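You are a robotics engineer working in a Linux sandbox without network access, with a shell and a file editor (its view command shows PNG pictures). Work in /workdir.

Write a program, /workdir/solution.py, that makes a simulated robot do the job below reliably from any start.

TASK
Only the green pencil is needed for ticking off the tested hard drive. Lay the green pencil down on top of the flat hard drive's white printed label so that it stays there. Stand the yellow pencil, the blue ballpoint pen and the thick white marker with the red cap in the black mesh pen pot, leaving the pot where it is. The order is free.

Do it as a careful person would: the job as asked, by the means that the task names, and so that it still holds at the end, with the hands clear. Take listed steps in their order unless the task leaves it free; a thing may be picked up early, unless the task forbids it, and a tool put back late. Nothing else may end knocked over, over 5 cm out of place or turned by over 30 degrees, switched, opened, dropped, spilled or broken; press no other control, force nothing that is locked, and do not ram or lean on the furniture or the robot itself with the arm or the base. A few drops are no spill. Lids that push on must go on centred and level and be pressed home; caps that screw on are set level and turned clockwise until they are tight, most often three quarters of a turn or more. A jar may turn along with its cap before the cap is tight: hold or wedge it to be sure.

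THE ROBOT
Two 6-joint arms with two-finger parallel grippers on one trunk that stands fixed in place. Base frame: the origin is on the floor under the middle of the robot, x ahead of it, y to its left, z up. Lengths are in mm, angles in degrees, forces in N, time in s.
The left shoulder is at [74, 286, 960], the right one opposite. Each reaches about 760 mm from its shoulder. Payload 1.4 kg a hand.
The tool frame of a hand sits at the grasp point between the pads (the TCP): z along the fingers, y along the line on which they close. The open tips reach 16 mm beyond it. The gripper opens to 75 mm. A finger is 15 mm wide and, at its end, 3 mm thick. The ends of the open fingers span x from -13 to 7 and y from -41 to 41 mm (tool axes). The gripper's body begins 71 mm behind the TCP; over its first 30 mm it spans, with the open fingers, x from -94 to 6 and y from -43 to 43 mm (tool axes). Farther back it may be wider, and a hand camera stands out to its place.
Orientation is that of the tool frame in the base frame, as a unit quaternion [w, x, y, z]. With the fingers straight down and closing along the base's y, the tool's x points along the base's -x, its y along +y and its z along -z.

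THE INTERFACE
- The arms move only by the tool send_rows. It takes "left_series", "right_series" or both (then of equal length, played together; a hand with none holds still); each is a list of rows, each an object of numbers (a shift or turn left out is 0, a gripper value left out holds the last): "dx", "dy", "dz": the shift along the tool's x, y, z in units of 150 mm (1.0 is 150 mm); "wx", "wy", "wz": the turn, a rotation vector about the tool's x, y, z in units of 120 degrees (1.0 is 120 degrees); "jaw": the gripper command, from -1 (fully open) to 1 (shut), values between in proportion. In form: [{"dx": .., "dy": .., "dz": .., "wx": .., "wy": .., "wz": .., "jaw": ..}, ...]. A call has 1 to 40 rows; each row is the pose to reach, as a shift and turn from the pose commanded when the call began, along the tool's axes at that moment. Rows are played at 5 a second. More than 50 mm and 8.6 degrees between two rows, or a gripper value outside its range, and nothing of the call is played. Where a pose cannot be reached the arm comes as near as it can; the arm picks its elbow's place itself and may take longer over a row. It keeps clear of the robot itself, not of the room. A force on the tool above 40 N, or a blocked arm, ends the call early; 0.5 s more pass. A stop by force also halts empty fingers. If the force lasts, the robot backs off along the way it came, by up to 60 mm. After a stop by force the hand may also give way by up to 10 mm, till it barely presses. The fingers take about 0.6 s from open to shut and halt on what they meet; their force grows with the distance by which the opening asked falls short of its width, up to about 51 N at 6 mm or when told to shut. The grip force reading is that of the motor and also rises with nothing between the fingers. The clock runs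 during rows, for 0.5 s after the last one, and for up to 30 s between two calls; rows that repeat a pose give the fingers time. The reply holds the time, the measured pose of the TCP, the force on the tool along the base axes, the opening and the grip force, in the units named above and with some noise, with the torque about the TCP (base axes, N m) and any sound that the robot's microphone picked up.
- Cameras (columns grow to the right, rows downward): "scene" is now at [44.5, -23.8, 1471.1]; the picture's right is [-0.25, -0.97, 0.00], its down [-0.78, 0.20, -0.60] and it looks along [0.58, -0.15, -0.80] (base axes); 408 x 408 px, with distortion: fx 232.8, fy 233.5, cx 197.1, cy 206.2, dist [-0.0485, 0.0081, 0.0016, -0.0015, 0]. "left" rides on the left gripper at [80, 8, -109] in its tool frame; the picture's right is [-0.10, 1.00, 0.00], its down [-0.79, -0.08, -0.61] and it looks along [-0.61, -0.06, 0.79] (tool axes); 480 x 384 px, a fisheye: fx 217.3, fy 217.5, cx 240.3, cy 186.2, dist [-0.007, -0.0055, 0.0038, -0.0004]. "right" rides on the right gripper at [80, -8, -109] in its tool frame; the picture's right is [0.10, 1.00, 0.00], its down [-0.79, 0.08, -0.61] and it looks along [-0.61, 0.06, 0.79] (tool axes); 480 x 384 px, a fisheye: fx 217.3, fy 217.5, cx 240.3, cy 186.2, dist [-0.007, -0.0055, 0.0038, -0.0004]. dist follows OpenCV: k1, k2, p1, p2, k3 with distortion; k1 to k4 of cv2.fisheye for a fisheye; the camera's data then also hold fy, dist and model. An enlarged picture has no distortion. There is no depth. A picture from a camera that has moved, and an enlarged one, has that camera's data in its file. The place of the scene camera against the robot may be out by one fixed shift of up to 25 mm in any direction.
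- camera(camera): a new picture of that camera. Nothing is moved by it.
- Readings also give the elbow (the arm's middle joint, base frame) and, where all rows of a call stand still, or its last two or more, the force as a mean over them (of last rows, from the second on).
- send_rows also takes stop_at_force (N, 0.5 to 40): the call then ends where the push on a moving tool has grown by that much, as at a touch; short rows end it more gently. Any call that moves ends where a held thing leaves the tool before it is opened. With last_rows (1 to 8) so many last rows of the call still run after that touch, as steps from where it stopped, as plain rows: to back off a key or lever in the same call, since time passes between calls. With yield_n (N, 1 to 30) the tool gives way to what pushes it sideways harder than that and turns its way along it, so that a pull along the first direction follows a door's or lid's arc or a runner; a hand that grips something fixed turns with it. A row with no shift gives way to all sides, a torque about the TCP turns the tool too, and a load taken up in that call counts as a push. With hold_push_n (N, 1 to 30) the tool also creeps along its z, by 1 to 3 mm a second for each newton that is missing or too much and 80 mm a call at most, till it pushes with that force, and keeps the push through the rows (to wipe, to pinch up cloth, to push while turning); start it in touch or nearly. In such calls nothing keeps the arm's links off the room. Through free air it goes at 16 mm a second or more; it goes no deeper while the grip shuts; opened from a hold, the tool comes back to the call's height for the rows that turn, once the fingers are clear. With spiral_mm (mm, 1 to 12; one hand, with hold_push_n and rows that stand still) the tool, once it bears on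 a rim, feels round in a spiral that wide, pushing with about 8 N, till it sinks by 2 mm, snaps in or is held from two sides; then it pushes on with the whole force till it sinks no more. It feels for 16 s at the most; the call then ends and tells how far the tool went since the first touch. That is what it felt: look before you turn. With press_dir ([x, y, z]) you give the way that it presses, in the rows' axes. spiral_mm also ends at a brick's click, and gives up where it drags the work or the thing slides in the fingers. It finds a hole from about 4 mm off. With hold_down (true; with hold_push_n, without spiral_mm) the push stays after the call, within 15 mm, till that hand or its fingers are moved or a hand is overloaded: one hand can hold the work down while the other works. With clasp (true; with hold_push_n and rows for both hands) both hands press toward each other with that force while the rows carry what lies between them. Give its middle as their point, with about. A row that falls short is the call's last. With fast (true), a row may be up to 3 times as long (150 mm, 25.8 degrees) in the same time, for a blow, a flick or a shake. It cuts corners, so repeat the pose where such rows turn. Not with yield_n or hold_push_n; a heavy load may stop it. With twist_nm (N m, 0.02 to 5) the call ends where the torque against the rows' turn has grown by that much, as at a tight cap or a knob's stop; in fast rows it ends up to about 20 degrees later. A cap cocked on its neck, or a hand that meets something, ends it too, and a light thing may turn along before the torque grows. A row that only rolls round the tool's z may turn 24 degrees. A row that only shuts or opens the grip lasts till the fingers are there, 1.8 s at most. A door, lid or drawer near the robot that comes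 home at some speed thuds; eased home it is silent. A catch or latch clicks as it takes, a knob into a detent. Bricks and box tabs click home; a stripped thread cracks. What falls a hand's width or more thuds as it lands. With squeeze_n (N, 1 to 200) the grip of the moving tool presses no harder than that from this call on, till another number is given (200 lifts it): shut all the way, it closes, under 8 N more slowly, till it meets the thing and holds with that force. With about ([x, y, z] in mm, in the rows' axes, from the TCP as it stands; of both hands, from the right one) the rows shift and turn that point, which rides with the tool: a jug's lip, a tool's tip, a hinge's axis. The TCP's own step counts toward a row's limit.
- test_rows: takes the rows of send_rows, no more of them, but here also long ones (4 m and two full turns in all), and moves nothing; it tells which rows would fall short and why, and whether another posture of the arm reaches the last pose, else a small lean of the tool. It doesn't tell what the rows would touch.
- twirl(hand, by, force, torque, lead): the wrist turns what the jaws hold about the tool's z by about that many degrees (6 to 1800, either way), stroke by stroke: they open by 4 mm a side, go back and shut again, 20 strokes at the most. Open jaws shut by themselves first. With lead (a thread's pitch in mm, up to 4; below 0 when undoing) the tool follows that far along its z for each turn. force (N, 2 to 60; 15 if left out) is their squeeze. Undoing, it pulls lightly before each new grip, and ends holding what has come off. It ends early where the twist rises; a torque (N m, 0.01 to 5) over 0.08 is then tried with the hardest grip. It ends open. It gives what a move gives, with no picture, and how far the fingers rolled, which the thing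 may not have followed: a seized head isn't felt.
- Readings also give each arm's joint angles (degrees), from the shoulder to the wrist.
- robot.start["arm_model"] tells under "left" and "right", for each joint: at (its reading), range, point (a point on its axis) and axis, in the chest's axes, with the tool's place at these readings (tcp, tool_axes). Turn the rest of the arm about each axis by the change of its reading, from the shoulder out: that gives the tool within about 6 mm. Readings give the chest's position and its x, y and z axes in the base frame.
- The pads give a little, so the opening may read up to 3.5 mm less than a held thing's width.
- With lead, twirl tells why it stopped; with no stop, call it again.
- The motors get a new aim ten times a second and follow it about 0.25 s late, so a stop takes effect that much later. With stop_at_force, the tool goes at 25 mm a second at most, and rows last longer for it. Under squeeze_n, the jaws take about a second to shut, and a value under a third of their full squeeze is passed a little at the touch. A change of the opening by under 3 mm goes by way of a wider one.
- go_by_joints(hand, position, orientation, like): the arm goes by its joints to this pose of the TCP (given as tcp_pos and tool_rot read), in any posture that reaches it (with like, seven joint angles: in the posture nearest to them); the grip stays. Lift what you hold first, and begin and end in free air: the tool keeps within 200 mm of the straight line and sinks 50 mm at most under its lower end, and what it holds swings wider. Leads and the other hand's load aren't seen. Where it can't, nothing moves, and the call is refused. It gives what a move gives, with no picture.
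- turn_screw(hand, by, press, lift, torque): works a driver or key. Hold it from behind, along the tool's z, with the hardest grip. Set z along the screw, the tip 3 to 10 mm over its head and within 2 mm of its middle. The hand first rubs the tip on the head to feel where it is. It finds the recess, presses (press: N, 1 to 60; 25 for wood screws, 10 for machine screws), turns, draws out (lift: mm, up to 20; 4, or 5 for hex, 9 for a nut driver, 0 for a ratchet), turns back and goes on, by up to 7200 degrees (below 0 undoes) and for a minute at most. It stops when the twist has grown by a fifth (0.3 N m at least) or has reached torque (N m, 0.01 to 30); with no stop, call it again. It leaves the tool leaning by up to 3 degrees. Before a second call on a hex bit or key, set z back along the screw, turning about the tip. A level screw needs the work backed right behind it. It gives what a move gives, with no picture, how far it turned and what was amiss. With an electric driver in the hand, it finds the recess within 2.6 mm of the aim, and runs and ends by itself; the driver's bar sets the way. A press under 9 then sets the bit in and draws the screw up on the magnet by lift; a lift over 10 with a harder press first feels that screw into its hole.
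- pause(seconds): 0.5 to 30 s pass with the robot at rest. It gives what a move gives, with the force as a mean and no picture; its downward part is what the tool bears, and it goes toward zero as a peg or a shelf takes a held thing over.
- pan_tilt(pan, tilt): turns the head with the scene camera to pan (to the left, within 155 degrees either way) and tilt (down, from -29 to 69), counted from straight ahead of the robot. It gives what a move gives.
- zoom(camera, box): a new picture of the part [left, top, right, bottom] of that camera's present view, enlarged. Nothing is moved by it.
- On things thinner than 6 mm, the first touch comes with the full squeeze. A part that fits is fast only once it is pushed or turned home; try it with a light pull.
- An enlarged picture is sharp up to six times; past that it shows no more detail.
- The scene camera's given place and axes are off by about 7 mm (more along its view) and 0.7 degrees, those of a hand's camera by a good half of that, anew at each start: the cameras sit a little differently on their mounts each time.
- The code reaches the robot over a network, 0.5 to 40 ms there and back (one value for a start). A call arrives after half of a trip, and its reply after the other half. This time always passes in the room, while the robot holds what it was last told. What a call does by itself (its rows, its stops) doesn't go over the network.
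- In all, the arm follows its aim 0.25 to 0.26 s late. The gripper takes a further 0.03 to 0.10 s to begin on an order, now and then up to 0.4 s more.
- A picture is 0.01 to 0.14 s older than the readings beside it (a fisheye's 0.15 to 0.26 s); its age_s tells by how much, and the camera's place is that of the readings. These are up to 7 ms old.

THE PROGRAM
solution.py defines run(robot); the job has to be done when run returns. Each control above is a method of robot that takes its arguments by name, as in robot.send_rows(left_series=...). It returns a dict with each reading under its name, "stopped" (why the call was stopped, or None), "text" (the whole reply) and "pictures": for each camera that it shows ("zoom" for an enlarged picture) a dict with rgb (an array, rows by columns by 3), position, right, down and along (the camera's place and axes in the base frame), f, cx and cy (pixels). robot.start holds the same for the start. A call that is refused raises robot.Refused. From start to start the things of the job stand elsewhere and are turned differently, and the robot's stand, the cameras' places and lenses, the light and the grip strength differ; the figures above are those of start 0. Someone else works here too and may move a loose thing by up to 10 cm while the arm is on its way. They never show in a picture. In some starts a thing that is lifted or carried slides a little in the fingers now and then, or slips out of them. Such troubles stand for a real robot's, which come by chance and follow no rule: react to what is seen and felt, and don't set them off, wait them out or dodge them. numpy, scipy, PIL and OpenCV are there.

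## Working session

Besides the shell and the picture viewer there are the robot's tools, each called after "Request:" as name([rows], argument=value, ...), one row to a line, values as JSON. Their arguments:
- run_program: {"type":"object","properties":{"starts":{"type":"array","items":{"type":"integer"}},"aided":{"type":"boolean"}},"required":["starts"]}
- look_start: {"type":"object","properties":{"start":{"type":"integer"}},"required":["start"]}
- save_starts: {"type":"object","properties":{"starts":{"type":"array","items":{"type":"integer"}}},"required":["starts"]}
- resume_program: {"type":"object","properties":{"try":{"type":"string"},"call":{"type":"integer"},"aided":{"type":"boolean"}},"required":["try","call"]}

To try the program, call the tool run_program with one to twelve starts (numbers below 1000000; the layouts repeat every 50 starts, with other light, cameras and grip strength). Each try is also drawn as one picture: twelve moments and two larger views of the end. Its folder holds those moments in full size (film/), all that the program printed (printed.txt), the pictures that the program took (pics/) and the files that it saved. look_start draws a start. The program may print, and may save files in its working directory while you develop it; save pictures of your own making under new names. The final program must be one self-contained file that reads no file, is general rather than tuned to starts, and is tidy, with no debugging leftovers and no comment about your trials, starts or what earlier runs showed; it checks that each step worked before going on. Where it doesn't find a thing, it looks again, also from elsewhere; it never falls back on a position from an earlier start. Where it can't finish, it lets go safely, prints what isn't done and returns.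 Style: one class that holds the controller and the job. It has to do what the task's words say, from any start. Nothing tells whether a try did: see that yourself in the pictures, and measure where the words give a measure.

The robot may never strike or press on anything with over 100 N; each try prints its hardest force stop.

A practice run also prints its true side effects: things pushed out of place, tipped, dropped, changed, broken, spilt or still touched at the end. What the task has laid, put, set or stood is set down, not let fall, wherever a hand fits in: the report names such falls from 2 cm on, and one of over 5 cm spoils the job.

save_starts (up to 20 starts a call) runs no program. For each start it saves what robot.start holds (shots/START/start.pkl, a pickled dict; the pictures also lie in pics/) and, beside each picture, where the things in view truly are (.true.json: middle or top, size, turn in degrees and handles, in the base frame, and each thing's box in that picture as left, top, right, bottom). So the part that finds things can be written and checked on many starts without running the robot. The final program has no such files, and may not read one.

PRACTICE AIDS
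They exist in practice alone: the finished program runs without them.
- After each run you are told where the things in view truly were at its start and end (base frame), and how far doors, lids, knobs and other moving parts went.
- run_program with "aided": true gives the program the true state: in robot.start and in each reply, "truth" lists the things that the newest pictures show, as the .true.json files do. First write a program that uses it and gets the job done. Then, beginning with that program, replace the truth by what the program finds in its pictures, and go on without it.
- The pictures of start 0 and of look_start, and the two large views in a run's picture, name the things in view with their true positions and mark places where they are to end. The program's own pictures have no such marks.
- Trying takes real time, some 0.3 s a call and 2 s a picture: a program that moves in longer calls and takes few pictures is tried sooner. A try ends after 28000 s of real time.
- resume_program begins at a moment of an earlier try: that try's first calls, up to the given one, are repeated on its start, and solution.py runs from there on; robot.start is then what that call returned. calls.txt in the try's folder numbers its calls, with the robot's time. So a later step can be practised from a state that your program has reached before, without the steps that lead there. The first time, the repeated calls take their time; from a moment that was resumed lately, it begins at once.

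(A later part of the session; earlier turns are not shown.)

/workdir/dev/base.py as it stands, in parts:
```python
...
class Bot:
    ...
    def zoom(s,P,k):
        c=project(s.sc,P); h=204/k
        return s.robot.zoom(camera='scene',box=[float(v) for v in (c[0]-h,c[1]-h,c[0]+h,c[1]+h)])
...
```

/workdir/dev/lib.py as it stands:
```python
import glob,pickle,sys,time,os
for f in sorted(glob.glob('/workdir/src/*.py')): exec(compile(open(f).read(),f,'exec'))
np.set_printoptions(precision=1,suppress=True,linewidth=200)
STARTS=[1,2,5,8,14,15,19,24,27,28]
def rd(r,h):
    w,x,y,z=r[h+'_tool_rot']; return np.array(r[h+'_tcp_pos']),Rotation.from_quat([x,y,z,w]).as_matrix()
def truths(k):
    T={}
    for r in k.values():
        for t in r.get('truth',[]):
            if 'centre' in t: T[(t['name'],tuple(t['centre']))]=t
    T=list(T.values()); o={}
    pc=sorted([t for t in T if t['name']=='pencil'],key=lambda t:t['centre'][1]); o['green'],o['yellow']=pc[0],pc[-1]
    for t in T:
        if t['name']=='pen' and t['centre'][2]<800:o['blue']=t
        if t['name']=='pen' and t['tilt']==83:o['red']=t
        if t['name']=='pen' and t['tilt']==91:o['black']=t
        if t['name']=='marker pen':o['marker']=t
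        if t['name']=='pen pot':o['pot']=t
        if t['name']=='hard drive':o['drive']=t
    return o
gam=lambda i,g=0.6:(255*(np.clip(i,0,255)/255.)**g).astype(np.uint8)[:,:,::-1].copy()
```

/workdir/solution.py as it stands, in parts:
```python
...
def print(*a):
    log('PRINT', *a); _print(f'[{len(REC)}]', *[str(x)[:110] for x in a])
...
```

```bash
cd /workdir && cat dev/releases.py dev/hooks.py dev/t_plan.py
```

```text
import sys,glob,re
for f in sorted(sum([glob.glob(f'/workdir/runs/{a}*/log.txt') for a in sys.argv[1:]],[])):
    L=open(f).read().split('\n'); prev=''
    for i,l in enumerate(L):
        if '] standing' in l and not prev: prev=l
        if ' release ' in l:
            k=l.split()[2]; nxt=next((x for x in L[i:] if '] standing' in x),'')
            parts=dict((p.split()[0],' '.join(p.split()[1:4])) for p in nxt.split('standing ')[-1].split('; ') if p)
            print(f.split('/')[-2],' '.join(l.split()[2:]),'=>',parts.get(k),'| red',parts.get('red'))


# ---- development hooks (not part of the final program)
import pickle, time, traceback
np.set_printoptions(precision=1, suppress=True, linewidth=200)
LOG = []; REC = []; CNT = [0]
def log(*a): LOG.append(f'[{len(REC)}] ' + ' '.join(str(x) for x in a))
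class Recorder:
    def __init__(s, robot): s._r = robot; s.start = robot.start; s.Refused = robot.Refused; s.truth = robot.start.get('truth', [])
    def __getattr__(s, n):
        def f(**kw):
            r = getattr(s._r, n)(**kw); REC.append((n, kw, r)); s.truth = r.get('truth', s.truth)
            if r.get('stopped'): log('STOP', r['stopped'][:200])
            for l in r.get('text', '').split('\n'):
                if 'sound' in l or 'heard' in l: log('SOUND', l[:150])
            return r
        return f
def near_truth(j, name, p):
    T = [t for t in j.robot.truth if t['name'] == name and 'centre' in t]
    return min(T, key=lambda t: np.linalg.norm(np.array(t['centre']) - p)) if T else None
NAME = dict(marker='marker pen', blue='pen', red='pen', black='pen', yellow='pencil', green='pencil')
def rel_err(j, kind, pen):
    pot = near_truth(j, 'pen pot', j.pot)
    if pot is None: return ''
    off = np.array(pot['centre']) - j.pot - 49 * UP; t = near_truth(j, NAME[kind], pen['centre'] + off)
    return '' if t is None else f"err {(pen['centre'] + off - t['centre']).round().astype(int)}"
def draw(j, views, pens, tag):
    ims = []
    for v in views:
        im = (255 * (v['rgb'].clip(0, 255) / 255.) ** .7).astype(np.uint8)[:, :, ::-1].copy()
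        for k, p in pens.items():
            for q in project(v, pen_axis(k, p, 12)): cv2.circle(im, tuple(np.clip(q, -999, 999).astype(int).tolist()), 1, (255, 0, 255), -1)
        if j.pot is not None:
            for r, z in POT_RINGS:
                for q in project(v, j.pot * [1, 1, 0] + z * UP + r * level(np.arange(0, 360, 20.))): cv2.circle(im, tuple(np.clip(q, -999, 999).astype(int).tolist()), 1, (0, 255, 255), -1)
        ims.append(cv2.resize(im, (int(im.shape[1] * 408 / im.shape[0]), 408)))
    CNT[0] += 1; cv2.imwrite(f'dbg_{len(REC):03d}_{tag}.jpg', np.hstack(ims))
def safe(f):
    def g(*a, **k):
        try: f(*a, **k)
        except Exception: log('HOOK', traceback.format_exc()[-200:])
    return g
def hook(name, after):
    after = safe(after)
    f = getattr(PenTidier, name)
    def g(s, *a, **k):
        t0 = time.process_time(); r = f(s, *a, **k); after(s, r, time.process_time() - t0, *a, **k); return r
    setattr(PenTidier, name, g)
def fhook(name, after):
    after = safe(after)
    f = globals()[name]
    def g(*a, **k):
        r = f(*a, **k); after(r, *a, **k); return r
    globals()[name] = g
PREV = {}
def h_look(s, r, dt, hand):
    if r is None: log('LOOK FAILED', hand, s.pose(hand)[0]); return
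    e = np.r_[s.error[hand][0], rotvec(s.error[hand][1])]; log('  look', hand, e, 'd', e - PREV.get(hand, e)); PREV[hand] = e
    r['hidden'] = 1
    if s.pose(hand)[0][2] < 900: draw(s, [r], s.lying, 'look')
hook('look', h_look)
hook('watch', lambda s, r, dt, hand, *a: r is None and log('WATCH FAILED', hand))
hook('survey', lambda s, r, dt: log('survey', f'lift {s.scene_lift:.0f} pot', s.pot, 'label', s.label and round(s.label['score'], 2), {k: round(float(p['score']), 2) for k, p in s.lying.items()}, f'{dt:.0f}s'))
hook('measure_mount', lambda s, r, dt, hand: log('mount', hand, s.mount[hand]))
hook('plan', lambda s, r, dt, kind: log('PLAN', kind, r['hand'], r['end'], 'pitch', np.degrees(np.arcsin(r['direction'][2] * r['end'])).round(), 'restage' if r['spots'] else '', f'{dt:.0f}s'))
def h_touch(s, r, dt, hand, goal, hs, *a):
    log('touch', s.pose(hand)[0] - goal[0], rotvec(s.pose(hand)[1] @ goal[1].T), 'F', s.now[hand + '_force'], f'lag {s.reading(hand)[0][2] - s.aim[hand][0][2]:.1f}')
    if s.held[hand] and s.pose(hand)[0][2] > 850:
        k = s.held[hand]['kind']; p = s.held_pen(hand); log('  release', k, slot(s, p), rel_err(s, k, p))
def slot(s, p):
    a, b = (on_plane(p['centre'], p['direction'], z) - s.pot for z in (POT_FLOOR, POT_RIM))
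    return f"{np.linalg.norm(a[:2]):.0f}@{bearing(a):.0f}>{np.linalg.norm(b[:2]):.0f}@{bearing(b):.0f} {np.degrees(np.arccos(abs(p['direction'][2]))):.0f}deg"
hook('touch_down', h_touch)
hook('set_opening', lambda s, r, dt, hand, o: o == 0 and log('grip', s.opening(hand), s.now[hand + '_grip_force']))
VIEWS = []
hook('pot_views', lambda s, r, dt, *a: VIEWS.__setitem__(slice(None), r))
def h_pens(s, r, dt):
    log('standing', '; '.join(f"{k} {p['score']:.2f} {slot(s, p)} {rel_err(s, k, p)}" for k, p in s.standing.items()))
    draw(s, VIEWS, s.standing, 'pot')
hook('check_pot', h_pens)
J = []
def h_held(r, views, kind, pen, *a):
    if r is None: log('HELD NOT SEEN', kind, len(views)); draw(J[0], views, {kind: pen}, 'unseen'); return
    log('held', kind, f"{r['score']:.2f}", [round(float(pen_score([v], kind, r['centre'], r['direction'])), 2) for v in views], 'shift', r['centre'] - pen['centre'], f"{np.degrees(np.arccos(min(1, r['direction'] @ pen['direction']))):.1f}deg", rel_err(J[0], kind, r)); draw(J[0], views, {kind: r}, 'held')
fhook('find_held_pen', h_held)
fhook('aimed_at_pot', lambda r, view, pot: r or log('VIEW REJECTED', view['position'], find_pot([view])[0] - pot))
_settle = settle_lying_pen
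def h_settle(r, view, kind, centre, heading):
    if 'hidden' in view: log('  seen', kind, f"{r['score']:.2f}", r['centre'] - centre, f"{bearing(r['direction']) - heading:.1f}")
fhook('settle_lying_pen', h_settle)
fhook('settle_label', lambda r, view, centre, heading: 'hidden' in view and log('  seen label', f"{r['score']:.2f}", r['centre'] - centre, sample(colours(view)['white'], project(view, drive_points(r, DRIVE_TOP))).mean().round(2)))
def h_ins(s, r, dt, grip, slots, obstacles, seen=None):
    if s.held[grip['hand']] is not None:
        gap = s.clearance(grip['hand'], *r[1], hand_balls(2 * PENS[grip['kind']]['radius'] + 6), obstacles)
        log('  insertion', f'cost {r[0]:.1f} gap {gap:.0f} az {bearing(r[1][1][:, 2]):.0f} tilt {np.degrees(np.arccos(-r[1][1][2, 2])):.0f} way {r[2]}')
hook('best_insertion', h_ins)
_print = print
def print(*a):
    log('PRINT', *a); _print(f'[{len(REC)}]', *[str(x)[:110] for x in a])
def run(robot):
    j = PenTidier(Recorder(robot)); J.append(j)
    try: j.work()
    except Exception:
        log(traceback.format_exc()); _print(traceback.format_exc()[-400:])
    open('log.txt', 'w').write('\n'.join(LOG) + '\n')
    pickle.dump((robot.start, REC), open('rec.pkl', 'wb'))
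exec(open('dev/lib.py').read())
def make(s):
    r=pickle.load(open(f'shots/{s}/start.pkl','rb'))
    import json
    T=truths({i:dict(truth=(lambda j: j if isinstance(j,list) else j.get('things',j.get('truth')))(json.load(open(f)))) for i,f in enumerate(glob.glob(f'shots/{s}/pics/*.true.json'))})
    class R: start=r
    j=PenTidier(R()); j.now=dict(r)
    for h,sg in(('left',1),('right',-1)):
        x,y,z,w=Rotation.from_matrix(tool_axes(np.array(15*sg),np.array(100))).as_quat(); j.now[h+'_tcp_pos']=[470,450*sg,1170]; j.now[h+'_tool_rot']=[w,x,y,z]; j.aim[h]=j.reading(h)
    j.scene=dict(position=np.array([45,0,1470.])); j.map=1
    j.pot=np.array(T['pot']['centre'])*[1,1,0]+760*UP
    j.lying={k:dict(centre=np.array(T[k]['centre']),direction=level(np.array(T[k]['yaw']))) for k in('marker','blue','yellow','green')}
    for k in('red','black'):
        c=np.array(T[k]['centre']); j.standing[k]=dict(centre=c,direction=-unit(UP+0.12*unit((c-j.pot)*[1,1,0])))
    j.label=dict(centre=np.array(T['drive']['centre'])*[1,1,0]+DRIVE_TOP*UP,heading=T['drive']['yaw'])
    e=min(p['centre'][0] for p in j.lying.values()); j.edge=(340+50*((e-360)//50 if e<460 else 2),0.)
    return j
if __name__=='__main__':
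  for s in map(int,sys.argv[1:]):
    j=make(s); o=[]; t0=time.time()
    for kind in('blue','marker','yellow','green'):
        txt=kind[0]+':'
        for it in range(3):
            try: j.tries[kind]+=1; g=j.plan(kind); spots=g['spots']
            except RuntimeError as e: txt+=' FAIL'; break
            h=g['hand']; ob=j.obstacles(h,[kind]); pc,pp=j.best_pick(g,ob); al=np.degrees(np.arcsin(g['direction'][2]*g['end']))
            txt+=f" {h[0]}{g['end']:+d} a{al:.0f} p{pc:.1f}"
            if spots is not None:
                c,pose=j.best_landing(g,*spots,LAYING_ROLLS,ob); j.lying[kind]=dict(centre=pose[0]+pose[1]@g['centre'],direction=pose[1]@g['direction']); txt+=' >>'; continue
            if kind=='green': txt+=f" l{j.best_landing(g,*j.label_spots(h),LAYING_ROLLS,j.obstacles(h,[kind,'drive']))[0]:.1f}"; break
            c,(p,R),rise=j.best_insertion(g,j.slots_for(kind),ob); up=-g['end']*R@g['direction']; gap=j.clearance(h,p,R,hand_balls(2*PENS[kind]['radius']+6),ob)
            txt+=f" i{c:.1f} gap{gap:.0f} az{bearing(R[:,2]):.0f}"
            sg=distance_to([(cKDTree(pen_axis(k,q,1)),PENS[k]['radius']) for k,q in j.standing.items()],pen_axis(kind,dict(centre=p+R@g['centre'],direction=up))[2:]).min()-PENS[kind]['radius']; txt+=f" s{sg:.0f} l{np.degrees(np.arccos(up[2])):.0f}@{bearing(up):.0f}"
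            cen=p+R@g['centre']; foot=cen-up*PENS[kind]['length']/2; out=unit(up*[1,1,0]); top=j.pot+98*UP+out*(37-PENS[kind]['radius']); u=unit(top-foot) if kind!='marker' else UP
            j.standing[kind]=dict(centre=foot+u*PENS[kind]['length']/2,direction=u); del j.lying[kind]; break
        o.append(txt)
    print(s,' | '.join(o),round(time.time()-t0),flush=True)
```

```bash
cd /workdir && for r in 015 016 017; do echo == $r; python dev/releases.py $r; done; ls runs | tail -40
```

```text
== 015
015_start10 blue 3@7>26@1 14deg => 0.68 4@90>29@14 17deg | red 0.89 21@51>32@53 7deg
015_start10 marker 20@150>22@151 2deg => 0.68 22@155>21@162 2deg | red 0.90 21@51>32@53 7deg
015_start10 yellow 18@-49>29@-52 7deg => 0.73 17@-36>32@-48 9deg | red 0.91 21@51>32@53 7deg
015_start15 blue 5@6>28@22 14deg => 0.62 7@12>31@91 18deg | red 0.85 18@162>31@150 9deg
015_start15 marker 21@-106>23@-109 1deg => 0.62 29@-106>21@-104 5deg | red 0.82 18@162>31@150 9deg
015_start15 yellow 22@27>30@29 5deg => 0.42 36@-27>32@96 32deg | red 0.80 18@162>31@150 9deg
015_start16 blue 4@-111>27@-103 14deg => 0.71 4@-111>27@-103 14deg | red 0.96 17@35>31@29 9deg
015_start16 marker 16@121>19@123 2deg => 0.59 17@124>15@131 2deg | red 0.74 17@35>31@29 9deg
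015_start16 yellow 22@-29>29@-33 4deg => 0.69 22@-33>32@-37 6deg | red 0.73 17@35>31@29 9deg
015_start17 blue 7@6>25@-22 11deg => 0.60 35@79>29@-91 34deg | red 0.86 19@-148>32@-154 8deg
015_start17 marker 17@129>20@133 2deg => 0.62 16@137>18@138 1deg | red 0.86 19@-148>32@-154 8deg
015_start17 yellow 21@-37>29@-40 5deg => 0.66 19@-30>34@-39 9deg | red 0.85 19@-148>32@-154 8deg
015_start19 blue 5@8>25@-54 14deg => 0.63 3@-29>31@-69 17deg | red 0.85 23@60>33@55 6deg
015_start19 marker 17@149>20@151 2deg => 0.58 21@167>18@147 5deg | red 0.68 22@76>32@58 8deg
015_start19 yellow 23@3>30@8 5deg => 0.46 26@9>30@34 8deg | red 0.75 22@76>32@58 8deg
015_start20 blue 4@-64>27@-55 14deg => 0.68 4@-26>29@-59 15deg | red 0.86 20@76>32@67 8deg
015_start20 marker 18@160>21@160 2deg => 0.56 24@-170>21@173 4deg | red 0.77 20@76>32@67 8deg
015_start20 yellow 20@13>28@12 5deg => 0.40 19@4>33@8 8deg | red 0.76 20@76>32@67 8deg
015_start22 blue 3@65>25@105 14deg => 0.73 3@72>28@105 15deg | red 0.76 19@-16>31@-9 8deg
015_start22 marker 18@-102>20@-103 1deg => 0.65 24@-116>23@-111 1deg | red 0.83 19@-16>31@-9 8deg
015_start22 yellow 17@50>26@48 6deg => 0.60 12@45>31@57 12deg | red 0.57 19@-16>31@-9 8deg
015_start25 blue 6@34>27@25 13deg => 0.59 10@14>31@24 13deg | red 0.89 17@-111>32@-104 9deg
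015_start25 marker 19@164>22@166 2deg => 0.70 22@162>21@169 2deg | red 0.84 17@-111>32@-104 9deg
015_start25 yellow 23@-42>31@-44 5deg => 0.74 21@-46>34@-47 8deg | red 0.68 17@-111>32@-104 9deg
015_start26 blue 2@-51>25@-78 14deg => 0.59 3@-53>32@-80 18deg | red 0.87 23@-128>32@-131 5deg
015_start26 marker 19@151>21@152 2deg => 0.58 23@156>19@143 4deg | red 0.79 23@-128>32@-131 5deg
015_start26 yellow 21@-13>29@-16 5deg => 0.74 18@-10>32@-7 9deg | red 0.84 23@-128>32@-131 5deg
015_start27 blue 4@19>27@29 14deg => 0.72 5@31>30@56 15deg | red 0.84 19@168>32@160 8deg
015_start27 marker 19@-103>22@-107 2deg => 0.68 25@-105>21@-100 3deg | red 0.82 19@172>31@165 8deg
015_start27 yellow 18@104>27@106 6deg => 0.59 7@103>32@113 15deg | red 0.80 19@172>31@165 8deg
015_start28 blue 2@5>25@11 14deg => 0.61 1@-90>30@-7 18deg | red 0.96 20@-39>30@-36 7deg
015_start28 marker 18@-108>20@-113 2deg => 0.61 22@-109>21@-104 1deg | red 0.80 20@-39>30@-36 7deg
015_start28 yellow 21@32>29@35 5deg => 0.59 21@30>32@37 7deg | red 0.82 20@-39>30@-36 7deg
015_start29 blue 5@10>27@17 13deg => 0.57 2@-0>32@33 18deg | red 0.91 24@-114>32@-116 5deg
015_start29 marker 16@171>19@169 2deg => 0.62 15@180>15@170 2deg | red 0.74 24@-114>32@-116 5deg
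015_start29 yellow 17@-51>29@-56 7deg => 0.78 17@-45>33@-56 10deg | red 0.78 24@-114>32@-116 5deg
== 016
016_start100 blue 7@-24>27@-19 12deg => 0.57 27@-12>33@-35 8deg | red 0.82 19@116>33@115 9deg
016_start100 marker 19@-162>21@-159 2deg => 0.66 19@-162>21@-159 2deg | red 0.76 19@116>33@115 9deg
016_start100 yellow 20@40>31@41 7deg => 0.53 35@-30>34@113 35deg | red 0.67 33@77>30@-140 32deg
016_start102 blue 4@95>28@103 14deg => 0.69 2@68>31@127 17deg | red 0.88 21@58>32@62 7deg
016_start102 marker 15@-177>19@-177 2deg => 0.70 16@168>16@174 1deg | red 0.76 21@58>32@62 7deg
016_start102 yellow 19@-53>27@-57 5deg => 0.56 19@-50>34@-60 10deg | red 0.76 21@58>32@62 7deg
016_start103 blue 4@-22>27@-34 14deg => 0.64 8@0>32@-52 16deg | red 0.85 20@-101>32@-106 7deg
016_start103 marker 17@167>20@168 2deg => 0.53 17@167>20@168 2deg | red 0.73 20@-101>32@-106 7deg
016_start103 yellow 20@26>29@30 5deg => 0.53 21@34>33@34 7deg | red 0.74 20@-101>32@-106 7deg
016_start105 blue 6@-9>28@-43 13deg => 0.61 4@74>29@-71 19deg | red 0.86 22@-126>33@-129 7deg
016_start105 marker 16@148>19@149 2deg => 0.67 18@144>15@150 2deg | red 0.85 22@-126>33@-129 7deg
016_start105 yellow 20@-8>28@-7 5deg => 0.54 25@1>33@3 4deg | red 0.85 22@-126>33@-129 7deg
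016_start107 blue 6@-33>29@-35 14deg => 0.52 19@0>32@-36 12deg | red 0.89 19@88>32@90 8deg
016_start107 marker 16@177>20@176 2deg => 0.62 23@-163>16@179 5deg | red 0.68 19@88>32@90 8deg
016_start107 yellow 23@17>30@20 5deg => 0.56 23@17>30@20 5deg | red 0.80 19@88>32@90 8deg
016_start108 blue 2@77>25@51 14deg => 0.73 4@-67>27@60 17deg | red 0.78 17@-61>31@-69 8deg
016_start108 marker 18@-133>20@-139 2deg => 0.68 15@-146>13@-150 1deg | red 0.85 17@-61>31@-69 8deg
016_start108 yellow 18@6>27@5 5deg => 0.43 22@3>33@-11 8deg | red 0.84 17@-61>31@-69 8deg
016_start111 blue 3@-38>20@-49 10deg => 0.63 1@180>32@-41 19deg | red 0.89 23@-105>32@-109 6deg
016_start111 marker 18@151>21@154 2deg => 0.73 20@152>18@160 2deg | red 0.88 23@-105>32@-109 6deg
016_start111 yellow 20@9>28@8 5deg => 0.70 22@9>33@8 7deg | red 0.88 23@-105>32@-109 6deg
016_start114 blue 7@4>28@6 13deg => 0.62 2@-59>30@-8 17deg | red 0.84 17@135>32@123 9deg
016_start114 marker 18@-141>20@-144 1deg => 0.62 23@-137>18@-129 4deg | red 0.75 17@135>32@123 9deg
016_start114 yellow 20@58>29@63 6deg => 0.56 19@59>32@67 8deg | red 0.75 17@135>32@123 9deg
016_start118 blue 7@-3>29@0 13deg => 0.63 6@13>30@-1 14deg | red 0.86 19@126>30@116 7deg
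016_start118 marker 17@-148>19@-152 2deg => 0.68 12@-138>29@-153 11deg | red 0.64 19@126>30@116 7deg
016_start118 yellow 19@49>28@57 6deg => 0.71 22@52>32@60 6deg | red 0.65 19@126>30@116 7deg
016_start121 blue 6@12>24@2 11deg => 0.60 5@-28>31@10 16deg | red 0.93 21@55>32@50 7deg
016_start121 marker 18@138>21@137 2deg => 0.67 20@143>20@146 1deg | red 0.78 21@55>32@50 7deg
016_start121 yellow 20@-62>28@-65 5deg => 0.59 18@-55>34@-72 10deg | red 0.88 21@55>32@50 7deg
016_start123 blue 5@36>21@41 10deg => 0.67 3@40>31@37 17deg | red 0.76 18@-80>32@-74 8deg
016_start123 marker 16@-155>19@-161 2deg => 0.60 23@-145>19@-143 2deg | red 0.85 18@-80>32@-74 8deg
016_start123 yellow 23@-16>30@-17 4deg => 0.57 36@45>32@-83 33deg | red 0.70 35@-32>29@178 33deg
016_start124 blue 4@-27>21@-30 10deg => 0.57 5@-27>33@-34 16deg | red 0.90 16@92>31@89 9deg
016_start124 marker 18@-173>21@-175 2deg => 0.67 18@-180>17@-176 1deg | red 0.66 16@92>31@89 9deg
016_start124 yellow 19@29>27@29 5deg => 0.53 21@28>33@27 7deg | red 0.66 16@92>31@89 9deg
== 017
017_start100 blue 5@47>21@50 10deg => 0.68 5@-57>31@55 20deg | red 0.79 20@112>33@113 8deg
017_start100 marker 18@-158>21@-159 2deg => 0.67 21@-155>20@-152 1deg | red 0.76 20@112>33@113 8deg
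017_start100 yellow 19@-7>29@-6 7deg => 0.54 19@-18>33@-18 9deg | red 0.79 19@119>33@116 9deg
017_start102 blue 3@88>24@-178 14deg => 0.66 4@115>32@-169 19deg | red 0.85 21@58>32@62 7deg
017_start102 marker 24@-30>24@-34 1deg => 0.61 24@-30>24@-34 1deg | red 0.82 21@58>32@62 7deg
017_start102 yellow 12@130>27@128 9deg => 0.67 14@126>33@128 12deg | red 0.82 21@58>32@62 7deg
017_start114 blue 7@5>29@6 13deg => 0.69 6@0>28@-2 13deg | red 0.84 18@133>32@123 9deg
017_start114 marker 20@-143>22@-143 1deg => 0.62 24@-146>19@-140 4deg | red 0.74 18@133>32@123 9deg
017_start114 yellow 17@57>28@64 7deg => 0.58 13@61>31@71 11deg | red 0.65 18@133>32@123 9deg
017_start123 marker 17@-156>20@-159 2deg => 0.66 19@-152>16@-150 2deg | red 0.80 19@-78>31@-74 7deg
017_start123 yellow 17@-13>28@-16 6deg => 0.61 17@-17>33@-23 9deg | red 0.70 19@-57>31@-70 8deg
017_start123 blue 4@26>27@36 14deg => 0.76 2@14>29@49 16deg | red 0.83 17@-69>31@-73 8deg
017_start15 blue 5@-8>27@14 14deg => 0.62 3@-56>31@-1 17deg | red 0.85 17@163>31@151 9deg
017_start15 marker 20@-117>22@-121 1deg => 0.63 26@-122>23@-114 3deg | red 0.78 17@163>31@151 9deg
017_start15 yellow 16@76>28@79 7deg => 0.55 18@74>32@81 9deg | red 0.79 17@163>31@151 9deg
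017_start151 blue 5@14>24@7 12deg => 0.51 6@-8>31@0 15deg | red 0.81 18@126>32@113 9deg
017_start151 marker 18@-151>21@-152 1deg => 0.59 26@-145>20@-153 4deg | red 0.69 18@126>32@113 9deg
017_start151 yellow 14@56>27@54 7deg => 0.60 18@47>32@55 9deg | red 0.68 18@126>32@113 9deg
017_start154 blue 3@-11>26@-7 14deg => 0.69 11@-7>30@-11 11deg | red 0.83 22@33>32@35 6deg
017_start154 marker 19@115>21@117 2deg => 0.68 17@104>20@110 2deg | red 0.67 22@33>32@35 6deg
017_start154 yellow 17@-67>28@-73 7deg => 0.36 35@-3>32@-143 34deg | red 0.71 22@33>32@35 6deg
017_start156 blue 2@66>25@142 15deg => 0.61 3@53>31@133 18deg | red 0.87 22@-161>32@-167 6deg
017_start156 marker 21@-72>22@-75 1deg => 0.65 21@-72>22@-75 1deg | red 0.87 22@-161>32@-167 6deg
017_start156 yellow 17@64>28@69 7deg => 0.64 12@78>32@65 12deg | red 0.87 22@-161>32@-167 6deg
017_start159 blue 2@-56>25@-101 14deg => 0.69 4@-54>31@-103 17deg | red 0.88 21@20>31@20 6deg
017_start159 marker 18@100>21@105 2deg => 0.59 11@115>14@106 2deg | red 0.73 21@20>31@20 6deg
017_start159 yellow 19@-35>30@-36 7deg => 0.63 19@-33>33@-36 9deg | red 0.71 21@20>31@20 6deg
017_start162 marker 19@-155>21@-158 1deg => 0.65 19@-155>21@-158 1deg | red 0.80 17@118>31@109 9deg
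017_start162 yellow 19@42>30@45 7deg => 0.71 14@42>33@46 12deg | red 0.80 17@118>31@109 9deg
017_start162 blue 6@-33>21@-25 9deg => 0.50 6@-60>33@-40 16deg | red 0.81 17@118>31@109 9deg
017_start163 blue 4@37>26@53 14deg => 0.75 3@-0>28@77 16deg | red 0.72 19@-5>32@7 8deg
017_start163 marker 19@-78>21@-82 2deg => 0.76 25@-77>24@-69 2deg | red 0.64 19@-5>32@7 8deg
017_start163 yellow 13@112>26@118 8deg => 0.49 16@-46>33@125 28deg | red 0.79 19@-5>32@7 8deg
017_start17 blue 2@-95>25@-102 14deg => 0.70 2@180>30@-105 17deg | red 0.88 22@-158>32@-154 7deg
017_start17 marker 20@116>22@114 1deg => 0.65 20@116>22@114 1deg | red 0.83 22@-158>32@-154 7deg
017_start17 yellow 17@-46>29@-47 7deg => 0.48 25@137>33@-39 31deg | red 0.88 21@-151>32@-157 7deg
014_start6
014_start68
014_start8
014_start9
015_start10
015_start15
015_start16
015_start17
015_start19
015_start20
015_start22
015_start25
015_start26
015_start27
015_start28
015_start29
016_start100
016_start102
016_start103
016_start105
016_start107
016_start108
016_start111
016_start114
016_start118
016_start121
016_start123
016_start124
017_start100
017_start102
017_start114
017_start123
017_start15
017_start151
017_start154
017_start156
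017_start159
017_start162
017_start163
017_start17
```

```bash
cd /workdir && ls runs/009* | head -40; ls runs/016_start100 | head -60; ls runs
```

```text
calls.txt
dbg_018_look.jpg
dbg_020_look.jpg
dbg_023_pot.jpg
dbg_028_look.jpg
dbg_052_look.jpg
dbg_064_look.jpg
dbg_066_held.jpg
dbg_079_look.jpg
dbg_103_look.jpg
dbg_116_look.jpg
dbg_118_held.jpg
dbg_130_look.jpg
dbg_154_look.jpg
dbg_167_look.jpg
dbg_169_held.jpg
dbg_182_pot.jpg
dbg_198_look.jpg
dbg_209_look.jpg
dbg_211_held.jpg
dbg_226_pot.jpg
dbg_242_look.jpg
dbg_256_look.jpg
dbg_258_held.jpg
dbg_273_pot.jpg
dbg_289_look.jpg
dbg_302_look.jpg
film
film.png
log.txt
pics
printed.txt
rec.pkl
solution.py
calls.txt
dbg_023_pot.jpg
dbg_028_look.jpg
dbg_047_look.jpg
dbg_076_look.jpg
dbg_098_held.jpg
dbg_140_pot.jpg
dbg_145_look.jpg
dbg_162_look.jpg
dbg_191_look.jpg
dbg_215_held.jpg
dbg_260_pot.jpg
dbg_265_look.jpg
dbg_287_held.jpg
dbg_330_pot.jpg
dbg_335_look.jpg
dbg_351_look.jpg
film
film.png
log.txt
pics
printed.txt
rec.pkl
solution.py
002_start1
004_start0
005_start11
005_start4
006_start11
006_start4
007_start1
007_start14
007_start15
007_start19
007_start2
007_start24
007_start27
007_start28
007_start5
007_start8
008_start0
009_start8
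010_start1
010_start21
010_start3
010_start8
011_start0
011_start11
011_start18
011_start2
011_start24
011_start5
012_start5
013_start0
013_start11
013_start14
013_start18
013_start2
013_start23
013_start24
013_start7
014_start1
014_start10
014_start12
014_start13
014_start3
014_start4
014_start5
014_start50
014_start6
014_start68
014_start8
014_start9
015_start10
015_start15
015_start16
015_start17
015_start19
015_start20
015_start22
015_start25
015_start26
015_start27
015_start28
015_start29
016_start100
016_start102
016_start103
016_start105
016_start107
016_start108
016_start111
016_start114
016_start118
016_start121
016_start123
016_start124
017_start100
017_start102
017_start114
017_start123
017_start15
017_start151
017_start154
017_start156
017_start159
017_start162
017_start163
017_start17
```

```bash
cd /workdir && cat dev/cat.py; cat dev/lib.py | head -60; sed -n 1,400p src/30_things.py | grep -n "def " 
```

```text
import cv2,sys,numpy as np
ims=[cv2.imread(f) for f in sys.argv[2:]]; n=int(sys.argv[1]); w=max(i.shape[1] for i in ims); h=max(i.shape[0] for i in ims)
ims=[np.pad(i,((0,h-i.shape[0]),(0,w-i.shape[1]),(0,0))) for i in ims]; ims+=[0*ims[0]]*(-len(ims)%n)
cv2.imwrite('/tmp/p.png',np.vstack([np.hstack(ims[i:i+n]) for i in range(0,len(ims),n)]))
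import glob,pickle,sys,time,os
for f in sorted(glob.glob('/workdir/src/*.py')): exec(compile(open(f).read(),f,'exec'))
np.set_printoptions(precision=1,suppress=True,linewidth=200)
STARTS=[1,2,5,8,14,15,19,24,27,28]
def rd(r,h):
    w,x,y,z=r[h+'_tool_rot']; return np.array(r[h+'_tcp_pos']),Rotation.from_quat([x,y,z,w]).as_matrix()
def truths(k):
    T={}
    for r in k.values():
        for t in r.get('truth',[]):
            if 'centre' in t: T[(t['name'],tuple(t['centre']))]=t
    T=list(T.values()); o={}
    pc=sorted([t for t in T if t['name']=='pencil'],key=lambda t:t['centre'][1]); o['green'],o['yellow']=pc[0],pc[-1]
    for t in T:
        if t['name']=='pen' and t['centre'][2]<800:o['blue']=t
        if t['name']=='pen' and t['tilt']==83:o['red']=t
        if t['name']=='pen' and t['tilt']==91:o['black']=t
        if t['name']=='marker pen':o['marker']=t
        if t['name']=='pen pot':o['pot']=t
        if t['name']=='hard drive':o['drive']=t
    return o
gam=lambda i,g=0.6:(255*(np.clip(i,0,255)/255.)**g).astype(np.uint8)[:,:,::-1].copy()
7:def edge_field(grey):
13:def doubled(v):
18:def colours(view):
28:        def share(excess, start, full, of=np.maximum(high, blur(high, 3))):
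41:def part_scores(view, kind, centres, directions, spacing=2.0, parts=None):
55:        def strips(name, offsets):
76:def pen_score(views, kind, centres, directions, spacing=2.0):
81:def climb(score, start, steps, rounds=6):
95:def settle_lying_pen(view, kind, centre, heading):
97:    def place(x):
104:def find_lying_pen(view, kind, farthest):
129:def pencil_scale(view, pencil):
145:def map_scale(view):
152:def find_pot(views):
169:def aimed_at_pot(view, pot):
179:def label_score(view, centres, headings):
181:    def brightness(places):
186:    def along_sides(depths):
194:    def shade(values):
201:def settle_label(view, centre, heading):
208:def find_label(view):
222:def on_label(label, point):
227:def drive_points(label, height):
233:def shows_label(view, label):
240:def pen_axis(kind, pen, spacing=4.0):
245:def standing_pose(kind, pot, foot, top):
252:def crowding(kind, centres, directions, taken):
259:def find_standing_pen(views, kind, pot, taken):
263:    def score(x, sign, spacing):
283:def find_leaning_pen(views, kind, pot, taken):
294:def find_held_pen(views, kind, pen, grip, axes):
300:    def place(x):
305:    def shown(x, spacing):
309:    def score(x, spacing):
325:def find_front_edge(view):
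336:def find_clutter(view, known, edge):
338:    def disc(size):
```

```bash
cd /workdir && python dev/cat.py 1 runs/017_start17/dbg_*_pot.jpg && cp /tmp/p.png /tmp/p17.png; python dev/cat.py 1 runs/017_start163/dbg_*_pot.jpg && cp /tmp/p.png /tmp/p163.png; grep -v "  look" runs/017_start17/log.txt | cut -c1-260
```

```text
[15] mount left [-0.1  0.6  3.8]
[16] mount right [-2.   1.1  1.9]
[16] survey lift 4 pot [549.1 129.9 760. ] label 0.94 {'blue': 0.76, 'marker': 0.93, 'yellow': 0.64, 'green': 0.86} 7s
[23] standing red 0.86 22@-158>32@-154 7deg ; black 0.32 20@22>31@22 7deg 
[25] PLAN blue right 1 pitch 20.0  3s
[28]   seen blue 0.92 [2.5 0.2 0. ] 0.4
[39] touch [ 0.3  0.7 -1.8] [0.1 0.1 0.1] F [0.1, -0.2, 2.0] lag 7.3
[40] grip 8.8 34.4
[41]   insertion cost 0.2 gap 10 az 92 tilt 83 way [-0.  -0.1  1. ]
[51] held blue 0.68 [0.64, 0.75, 0.65] shift [-10.6  -3.6   4.3] 2.1deg 
[51]   insertion cost 1.2 gap 10 az 92 tilt 83 way [-0.  -0.1  1. ]
[69] touch [ 0.4  0.9 -0. ] [ 0.2 -0.  -0.1] F [-4.0, -2.9, 1.6] lag 6.4
[69]   release blue 2@-95>25@-102 14deg 
[85] survey lift 4 pot [549.1 129.9 760. ] label 0.94 {'marker': 0.93, 'yellow': 0.67, 'green': 0.86} 4s
[92] standing black 0.32 20@22>31@22 7deg ; red 0.88 22@-158>32@-154 7deg ; blue 0.70 2@180>30@-105 17deg 
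[94] PLAN marker left 1 pitch 0.0  2s
[97]   seen marker 0.91 [-0.1  1.5  0. ] -1.7
[108] touch [1.7 0.4 0.6] [ 0.  -0.2 -0.2] F [2.1, 0.3, 3.8] lag 8.6
[109] grip 16.1 22.9
[110]   insertion cost 0.0 gap 12 az -70 tilt 91 way [-0.  0.  1.]
[120] VIEW REJECTED [ 305.9  -57.4 1057.3] [-11.2 -13.1   0. ]
[123] VIEW REJECTED [ 172.   124.8 1008.6] [8.4 2.3 0. ]
[126] held marker 0.66 [0.55, 0.64, 0.65] shift [-4.1 -9.3 -0.9] 6.8deg 
[126]   insertion cost 1.3 gap 13 az -70 tilt 84 way [-0.  0.  1.]
[143] touch [-1.1  0.5 -1.1] [ 0.2  0.3 -0. ] F [0.2, 0.7, 0.8] lag 2.0
[143]   release marker 20@116>22@114 1deg 
[159] survey lift 4 pot [549.1 129.9 760. ] label 0.94 {'yellow': 0.67, 'green': 0.86} 4s
[166] standing black 0.32 20@22>31@22 7deg ; red 0.83 22@-158>32@-154 7deg ; blue 0.66 2@180>30@-105 17deg ; marker 0.65 20@116>22@114 1deg 
[168] PLAN yellow left 1 pitch 0.0  2s
[171]   seen yellow 0.72 [ 0.9 -1.4  0. ] -0.1
[180] touch [-0.8  1.6  2.3] [ 0.3  0.1 -0.1] F [-4.6, 2.5, 2.8] lag 7.6
[181] grip 6.6 43.4
[182]   insertion cost 0.1 gap 13 az -46 tilt 83 way [ 0.1 -0.1  1. ]
[191] held yellow 0.72 [0.83, 0.74, 0.77] shift [-4.2 -2.8  0.1] 1.5deg 
[191]   insertion cost 0.7 gap 13 az -46 tilt 83 way [ 0.1 -0.1  1. ]
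[211] touch [ 0.9 -0.4 -4.8] [-0.2 -0.3 -0.2] F [1.3, -0.7, 0.3] lag 6.8
[211]   release yellow 17@-46>29@-47 7deg 
[227] survey lift 4 pot [549.1 129.9 760. ] label 0.94 {'green': 0.87} 4s
[234] standing black 0.32 20@22>31@22 7deg ; red 0.88 21@-151>32@-157 7deg ; blue 0.57 35@133>30@-75 34deg ; marker 0.53 20@116>22@114 1deg ; yellow 0.48 25@137>33@-39 31deg 
[236] PLAN green right 1 pitch -38.0  0s
[239]   seen green 0.91 [3.7 2.2 0. ] -0.3
[250] touch [ 2.3  1.2 -0.8] [ 0.  -0.1  0. ] F [-0.8, 0.2, 2.5] lag 6.0
[251] grip 5.9 47.5
[255]   seen label 0.15 [ 0.4 -2.2  0. ] 0.45
[265] touch [1.  1.4 0.6] [-0.1 -0.3 -0.2] F [0.3, 0.4, 1.5] lag 9.9
[280] survey lift 4 pot [549.1 129.9 760. ] label 0.7 {'green': 0.85} 4s
[280] PRINT Done.
```

View /tmp/p17.png

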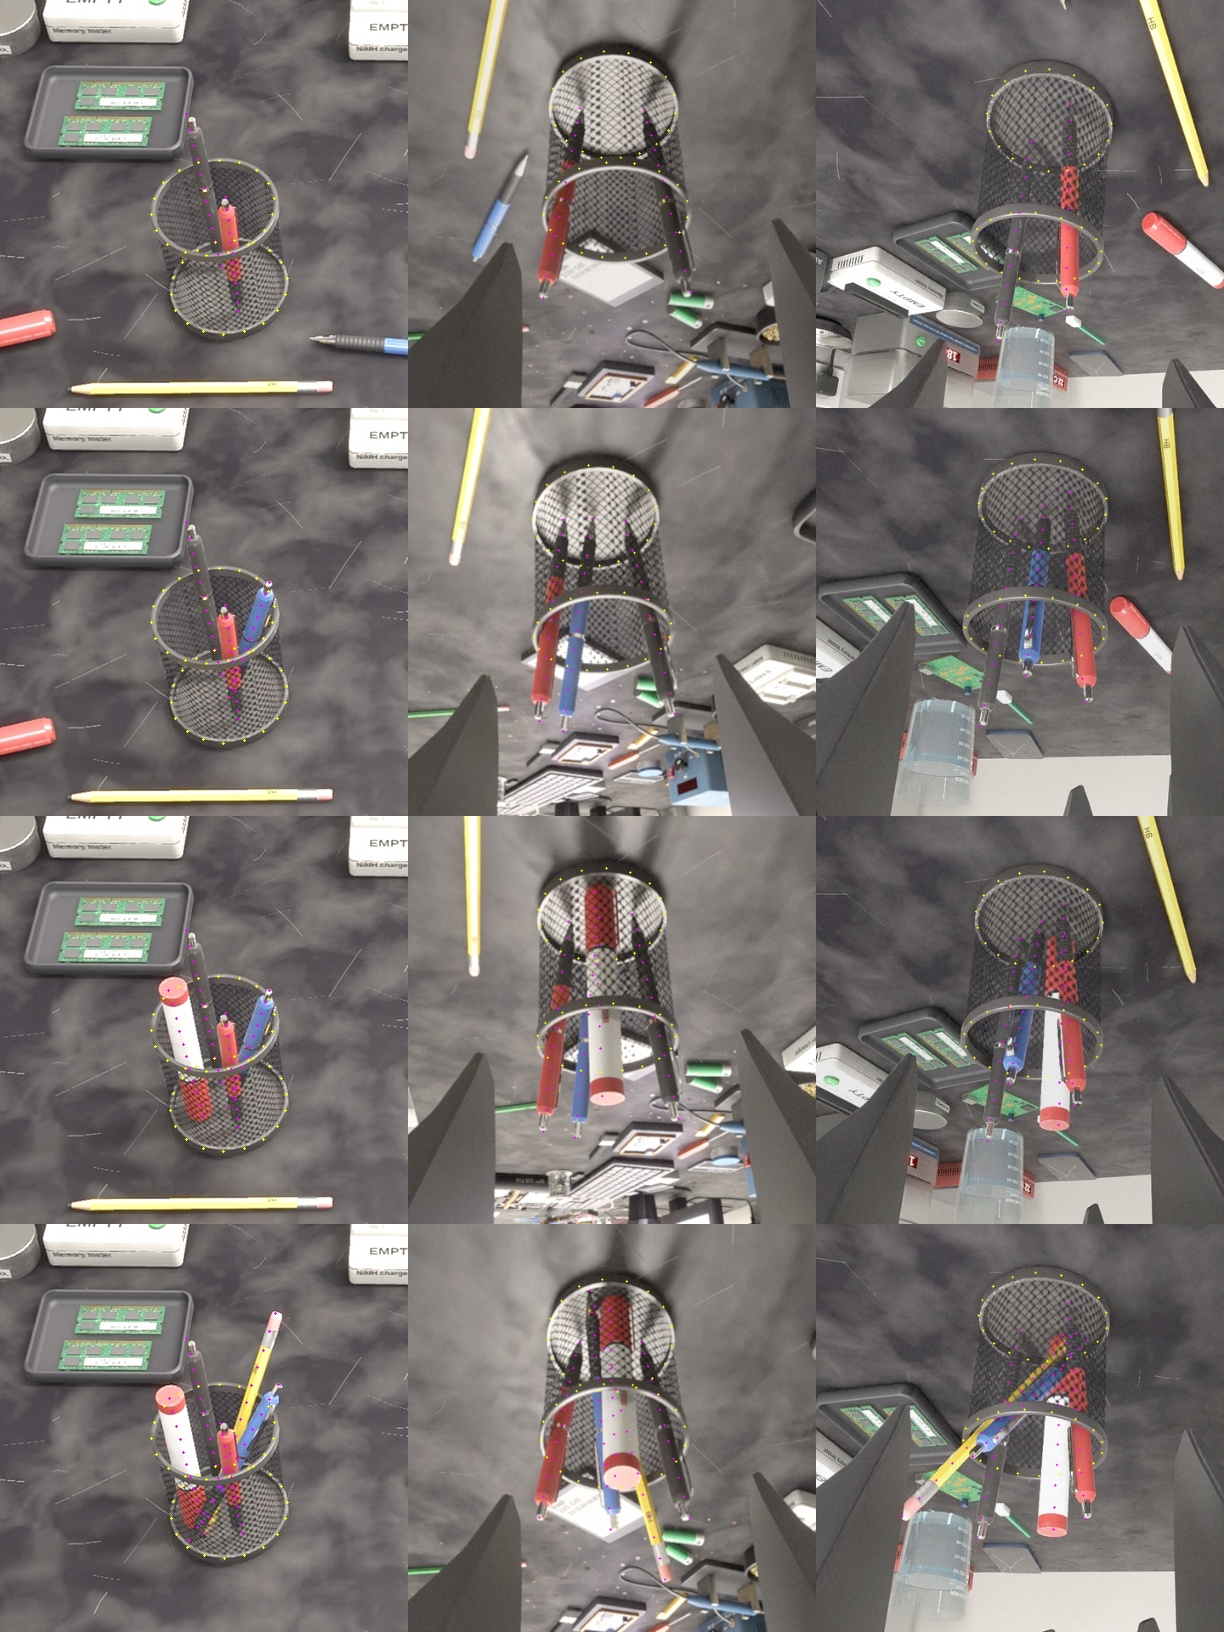

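```bash
cd /workdir && sed -n 205,220p runs/017_start17/calls.txt | cut -c1-200; cat > dev/mk_replay.py <<'EOF'
"""mk_replay.py RUNDIR LOGINDEX : solution.py that replays the release after that log index, with pictures."""
import sys,pickle
run,i=sys.argv[1],int(sys.argv[2])
start,REC=pickle.load(open(f'/workdir/runs/{run}/rec.pkl','rb'))
zs={}
for n,kw,r in REC[:i]:
    if n=='zoom': zs[kw['camera']]=kw
hand=[k for k in REC[i][1] if k.endswith('_series')][0]
other='left' if hand.startswith('right') else 'right'
Z=[zs['scene'],zs[other]]
calls=[(n,kw) for n,kw,r in REC[i:i+3]]
src=f'''
import cv2,numpy as np
Z={Z!r}
C={calls!r}
H={hand!r}
def run(robot):
    rows=[]
    def shot():
        ims=[robot.zoom(**z)['pictures']['zoom']['rgb'] for z in Z]+[robot.camera(camera=H[:-7])['pictures'][H[:-7]]['rgb']]
        rows.append(np.hstack([cv2.resize((255*(np.asarray(i)/255.)**.7).astype(np.uint8)[:,:,::-1],(340,340)) for i in ims]))
    shot()
    r=robot.send_rows(**C[0][1]); print(r[H[:-7]+'_gripper_width'],r[H[:-7]+'_tcp_pos']); shot()
    R=C[1][1][H]; done=dict.fromkeys(R[0],0.0)
    for part in (R[:2],R[2:]):
        r=robot.send_rows(**{{H:[{{k:v-done[k] for k,v in x.items()}} for x in part]}}); done=part[-1]; print(r[H[:-7]+'_tcp_pos']); shot()
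    robot.send_rows(**C[2][1]); shot()
    cv2.imwrite('replay.png',np.vstack(rows))
'''
open('/workdir/solution.py','w').write(src)
print(calls[0], len(calls[1][1][hand]), [c[0] for c in calls])
EOF
cp solution.py /tmp/solution_017.py; python dev/mk_replay.py 017_start17 211
```

```text
205 345.9 s send_rows
206 346.9 s send_rows
207 347.8 s send_rows
208 348.8 s send_rows
209 349.7 s send_rows
210 350.7 s send_rows
211 351.6 s send_rows
212 352.8 s send_rows
213 355.1 s send_rows
214 359.3 s send_rows
215 362.9 s send_rows
216 363.9 s pan_tilt
217 363.9 s camera
218 364.0 s zoom
219 364.0 s zoom
220 364.1 s zoom
('send_rows', {'left_series': [{'dx': 0.0, 'dy': 0.0, 'dz': 0.0, 'wx': 0.0, 'wy': 0.0, 'wz': 0.0, 'jaw': 0.6373333333333333}, {'dx': 0.0, 'dy': 0.0, 'dz': 0.0, 'wx': 0.0, 'wy': 0.0, 'wz': 0.0, 'jaw': 0.6373333333333333}, {'dx': 0.0, 'dy': 0.0, 'dz': 0.0, 'wx': 0.0, 'wy': 0.0, 'wz': 0.0, 'jaw': 0.6373333333333333}], 'squeeze_n': 25.0}) 9 ['send_rows', 'send_rows', 'send_rows']
```

Request:
resume_program(try="017_start17", call=211)

```text
start 17: the program ran to its end; ended at 360 s after 19 calls; force stops 0; side effects: none; picture: runs/018_start17/film.png
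truly, at the start (base frame, mm): pencil middle [498.0, -254.0, 764.0], turned -152.0 degrees; hard drive middle [612.0, -74.0, 764.0], turned 158.0 degrees; pencil middle [469.0, 113.0, 764.0], turned 91.0 degrees; pot of pens top [549.0, 102.0, 764.0], turned -97.0 degrees; pen middle [502.0, -27.0, 765.0], turned 85.0 degrees; marker pen middle [497.0, 284.0, 769.0], turned -74.0 degrees; pen middle [523.0, 89.0, 835.0], turned 23.0 degrees; pen middle [575.0, 112.0, 835.0], turned -161.0 degrees; pen pot middle [549.0, 102.0, 809.0], turned -97.0 degrees; laptop fan wheel middle [499.0, -654.0, 785.0], turned to 0.0 degrees (shut 0.0, open 360.0); memory module middle [696.0, 212.0, 765.0], turned -90.0 degrees; antistatic tray middle [715.0, 210.0, 767.0], turned -90.0 degrees; memory module middle [734.0, 206.0, 765.0], turned -90.0 degrees; solder reel middle [638.0, -568.0, 793.0], turned -90.0 degrees
truly, at the end (base frame, mm): pencil middle [498.0, -254.0, 764.0], turned -152.0 degrees; hard drive middle [612.0, -74.0, 764.0], turned 158.0 degrees; pencil middle [570.0, 87.0, 842.0], turned 131.0 degrees; pot of pens top [549.0, 102.0, 764.0], turned -97.0 degrees; pen middle [544.0, 86.0, 829.0], turned 98.0 degrees; marker pen middle [543.0, 125.0, 831.0], turned -75.0 degrees; pen middle [575.0, 112.0, 835.0], turned -161.0 degrees; pen middle [523.0, 90.0, 835.0], turned 22.0 degrees; pen pot middle [549.0, 102.0, 809.0], turned -97.0 degrees; memory module middle [696.0, 212.0, 765.0], turned -90.0 degrees; antistatic tray middle [715.0, 210.0, 767.0], turned -90.0 degrees; rechargeable cell middle [716.0, -86.0, 767.0], turned -82.0 degrees; memory test key middle [820.0, 184.0, 791.0], slid to -0.0 (shut 0.0, open 2.0); first contact spring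 middle [821.0, 6.0, 787.0], slid to -0.0 (shut 0.0, open 2.0); rechargeable cell middle [728.0, -119.0, 767.0], turned -113.0 degrees; cell charger middle [830.0, -10.0, 776.0], turned -90.0 degrees
truly, parts that move: laptop fan wheel turns from 0 (shut) to 360 (open) degrees: 0 at the start, 0 to 0 on the way, 0 at the end; brass wool slides from 0 (shut) to 11 (open) mm: -0 at the start, -0 to -0 on the way, -0 at the end; first contact spring slides from 0 (shut) to 2 (open) mm: -0 at the start, -0 to -0 on the way, -0 at the end; memory test key slides from 0 (shut) to 2 (open) mm: -0 at the start, -0 to -0 on the way, -0 at the end
13.6 [570.3, 89.9, 911.4]
[567.7, 90.8, 923.5]
[567.2, 91.5, 986.3]
```

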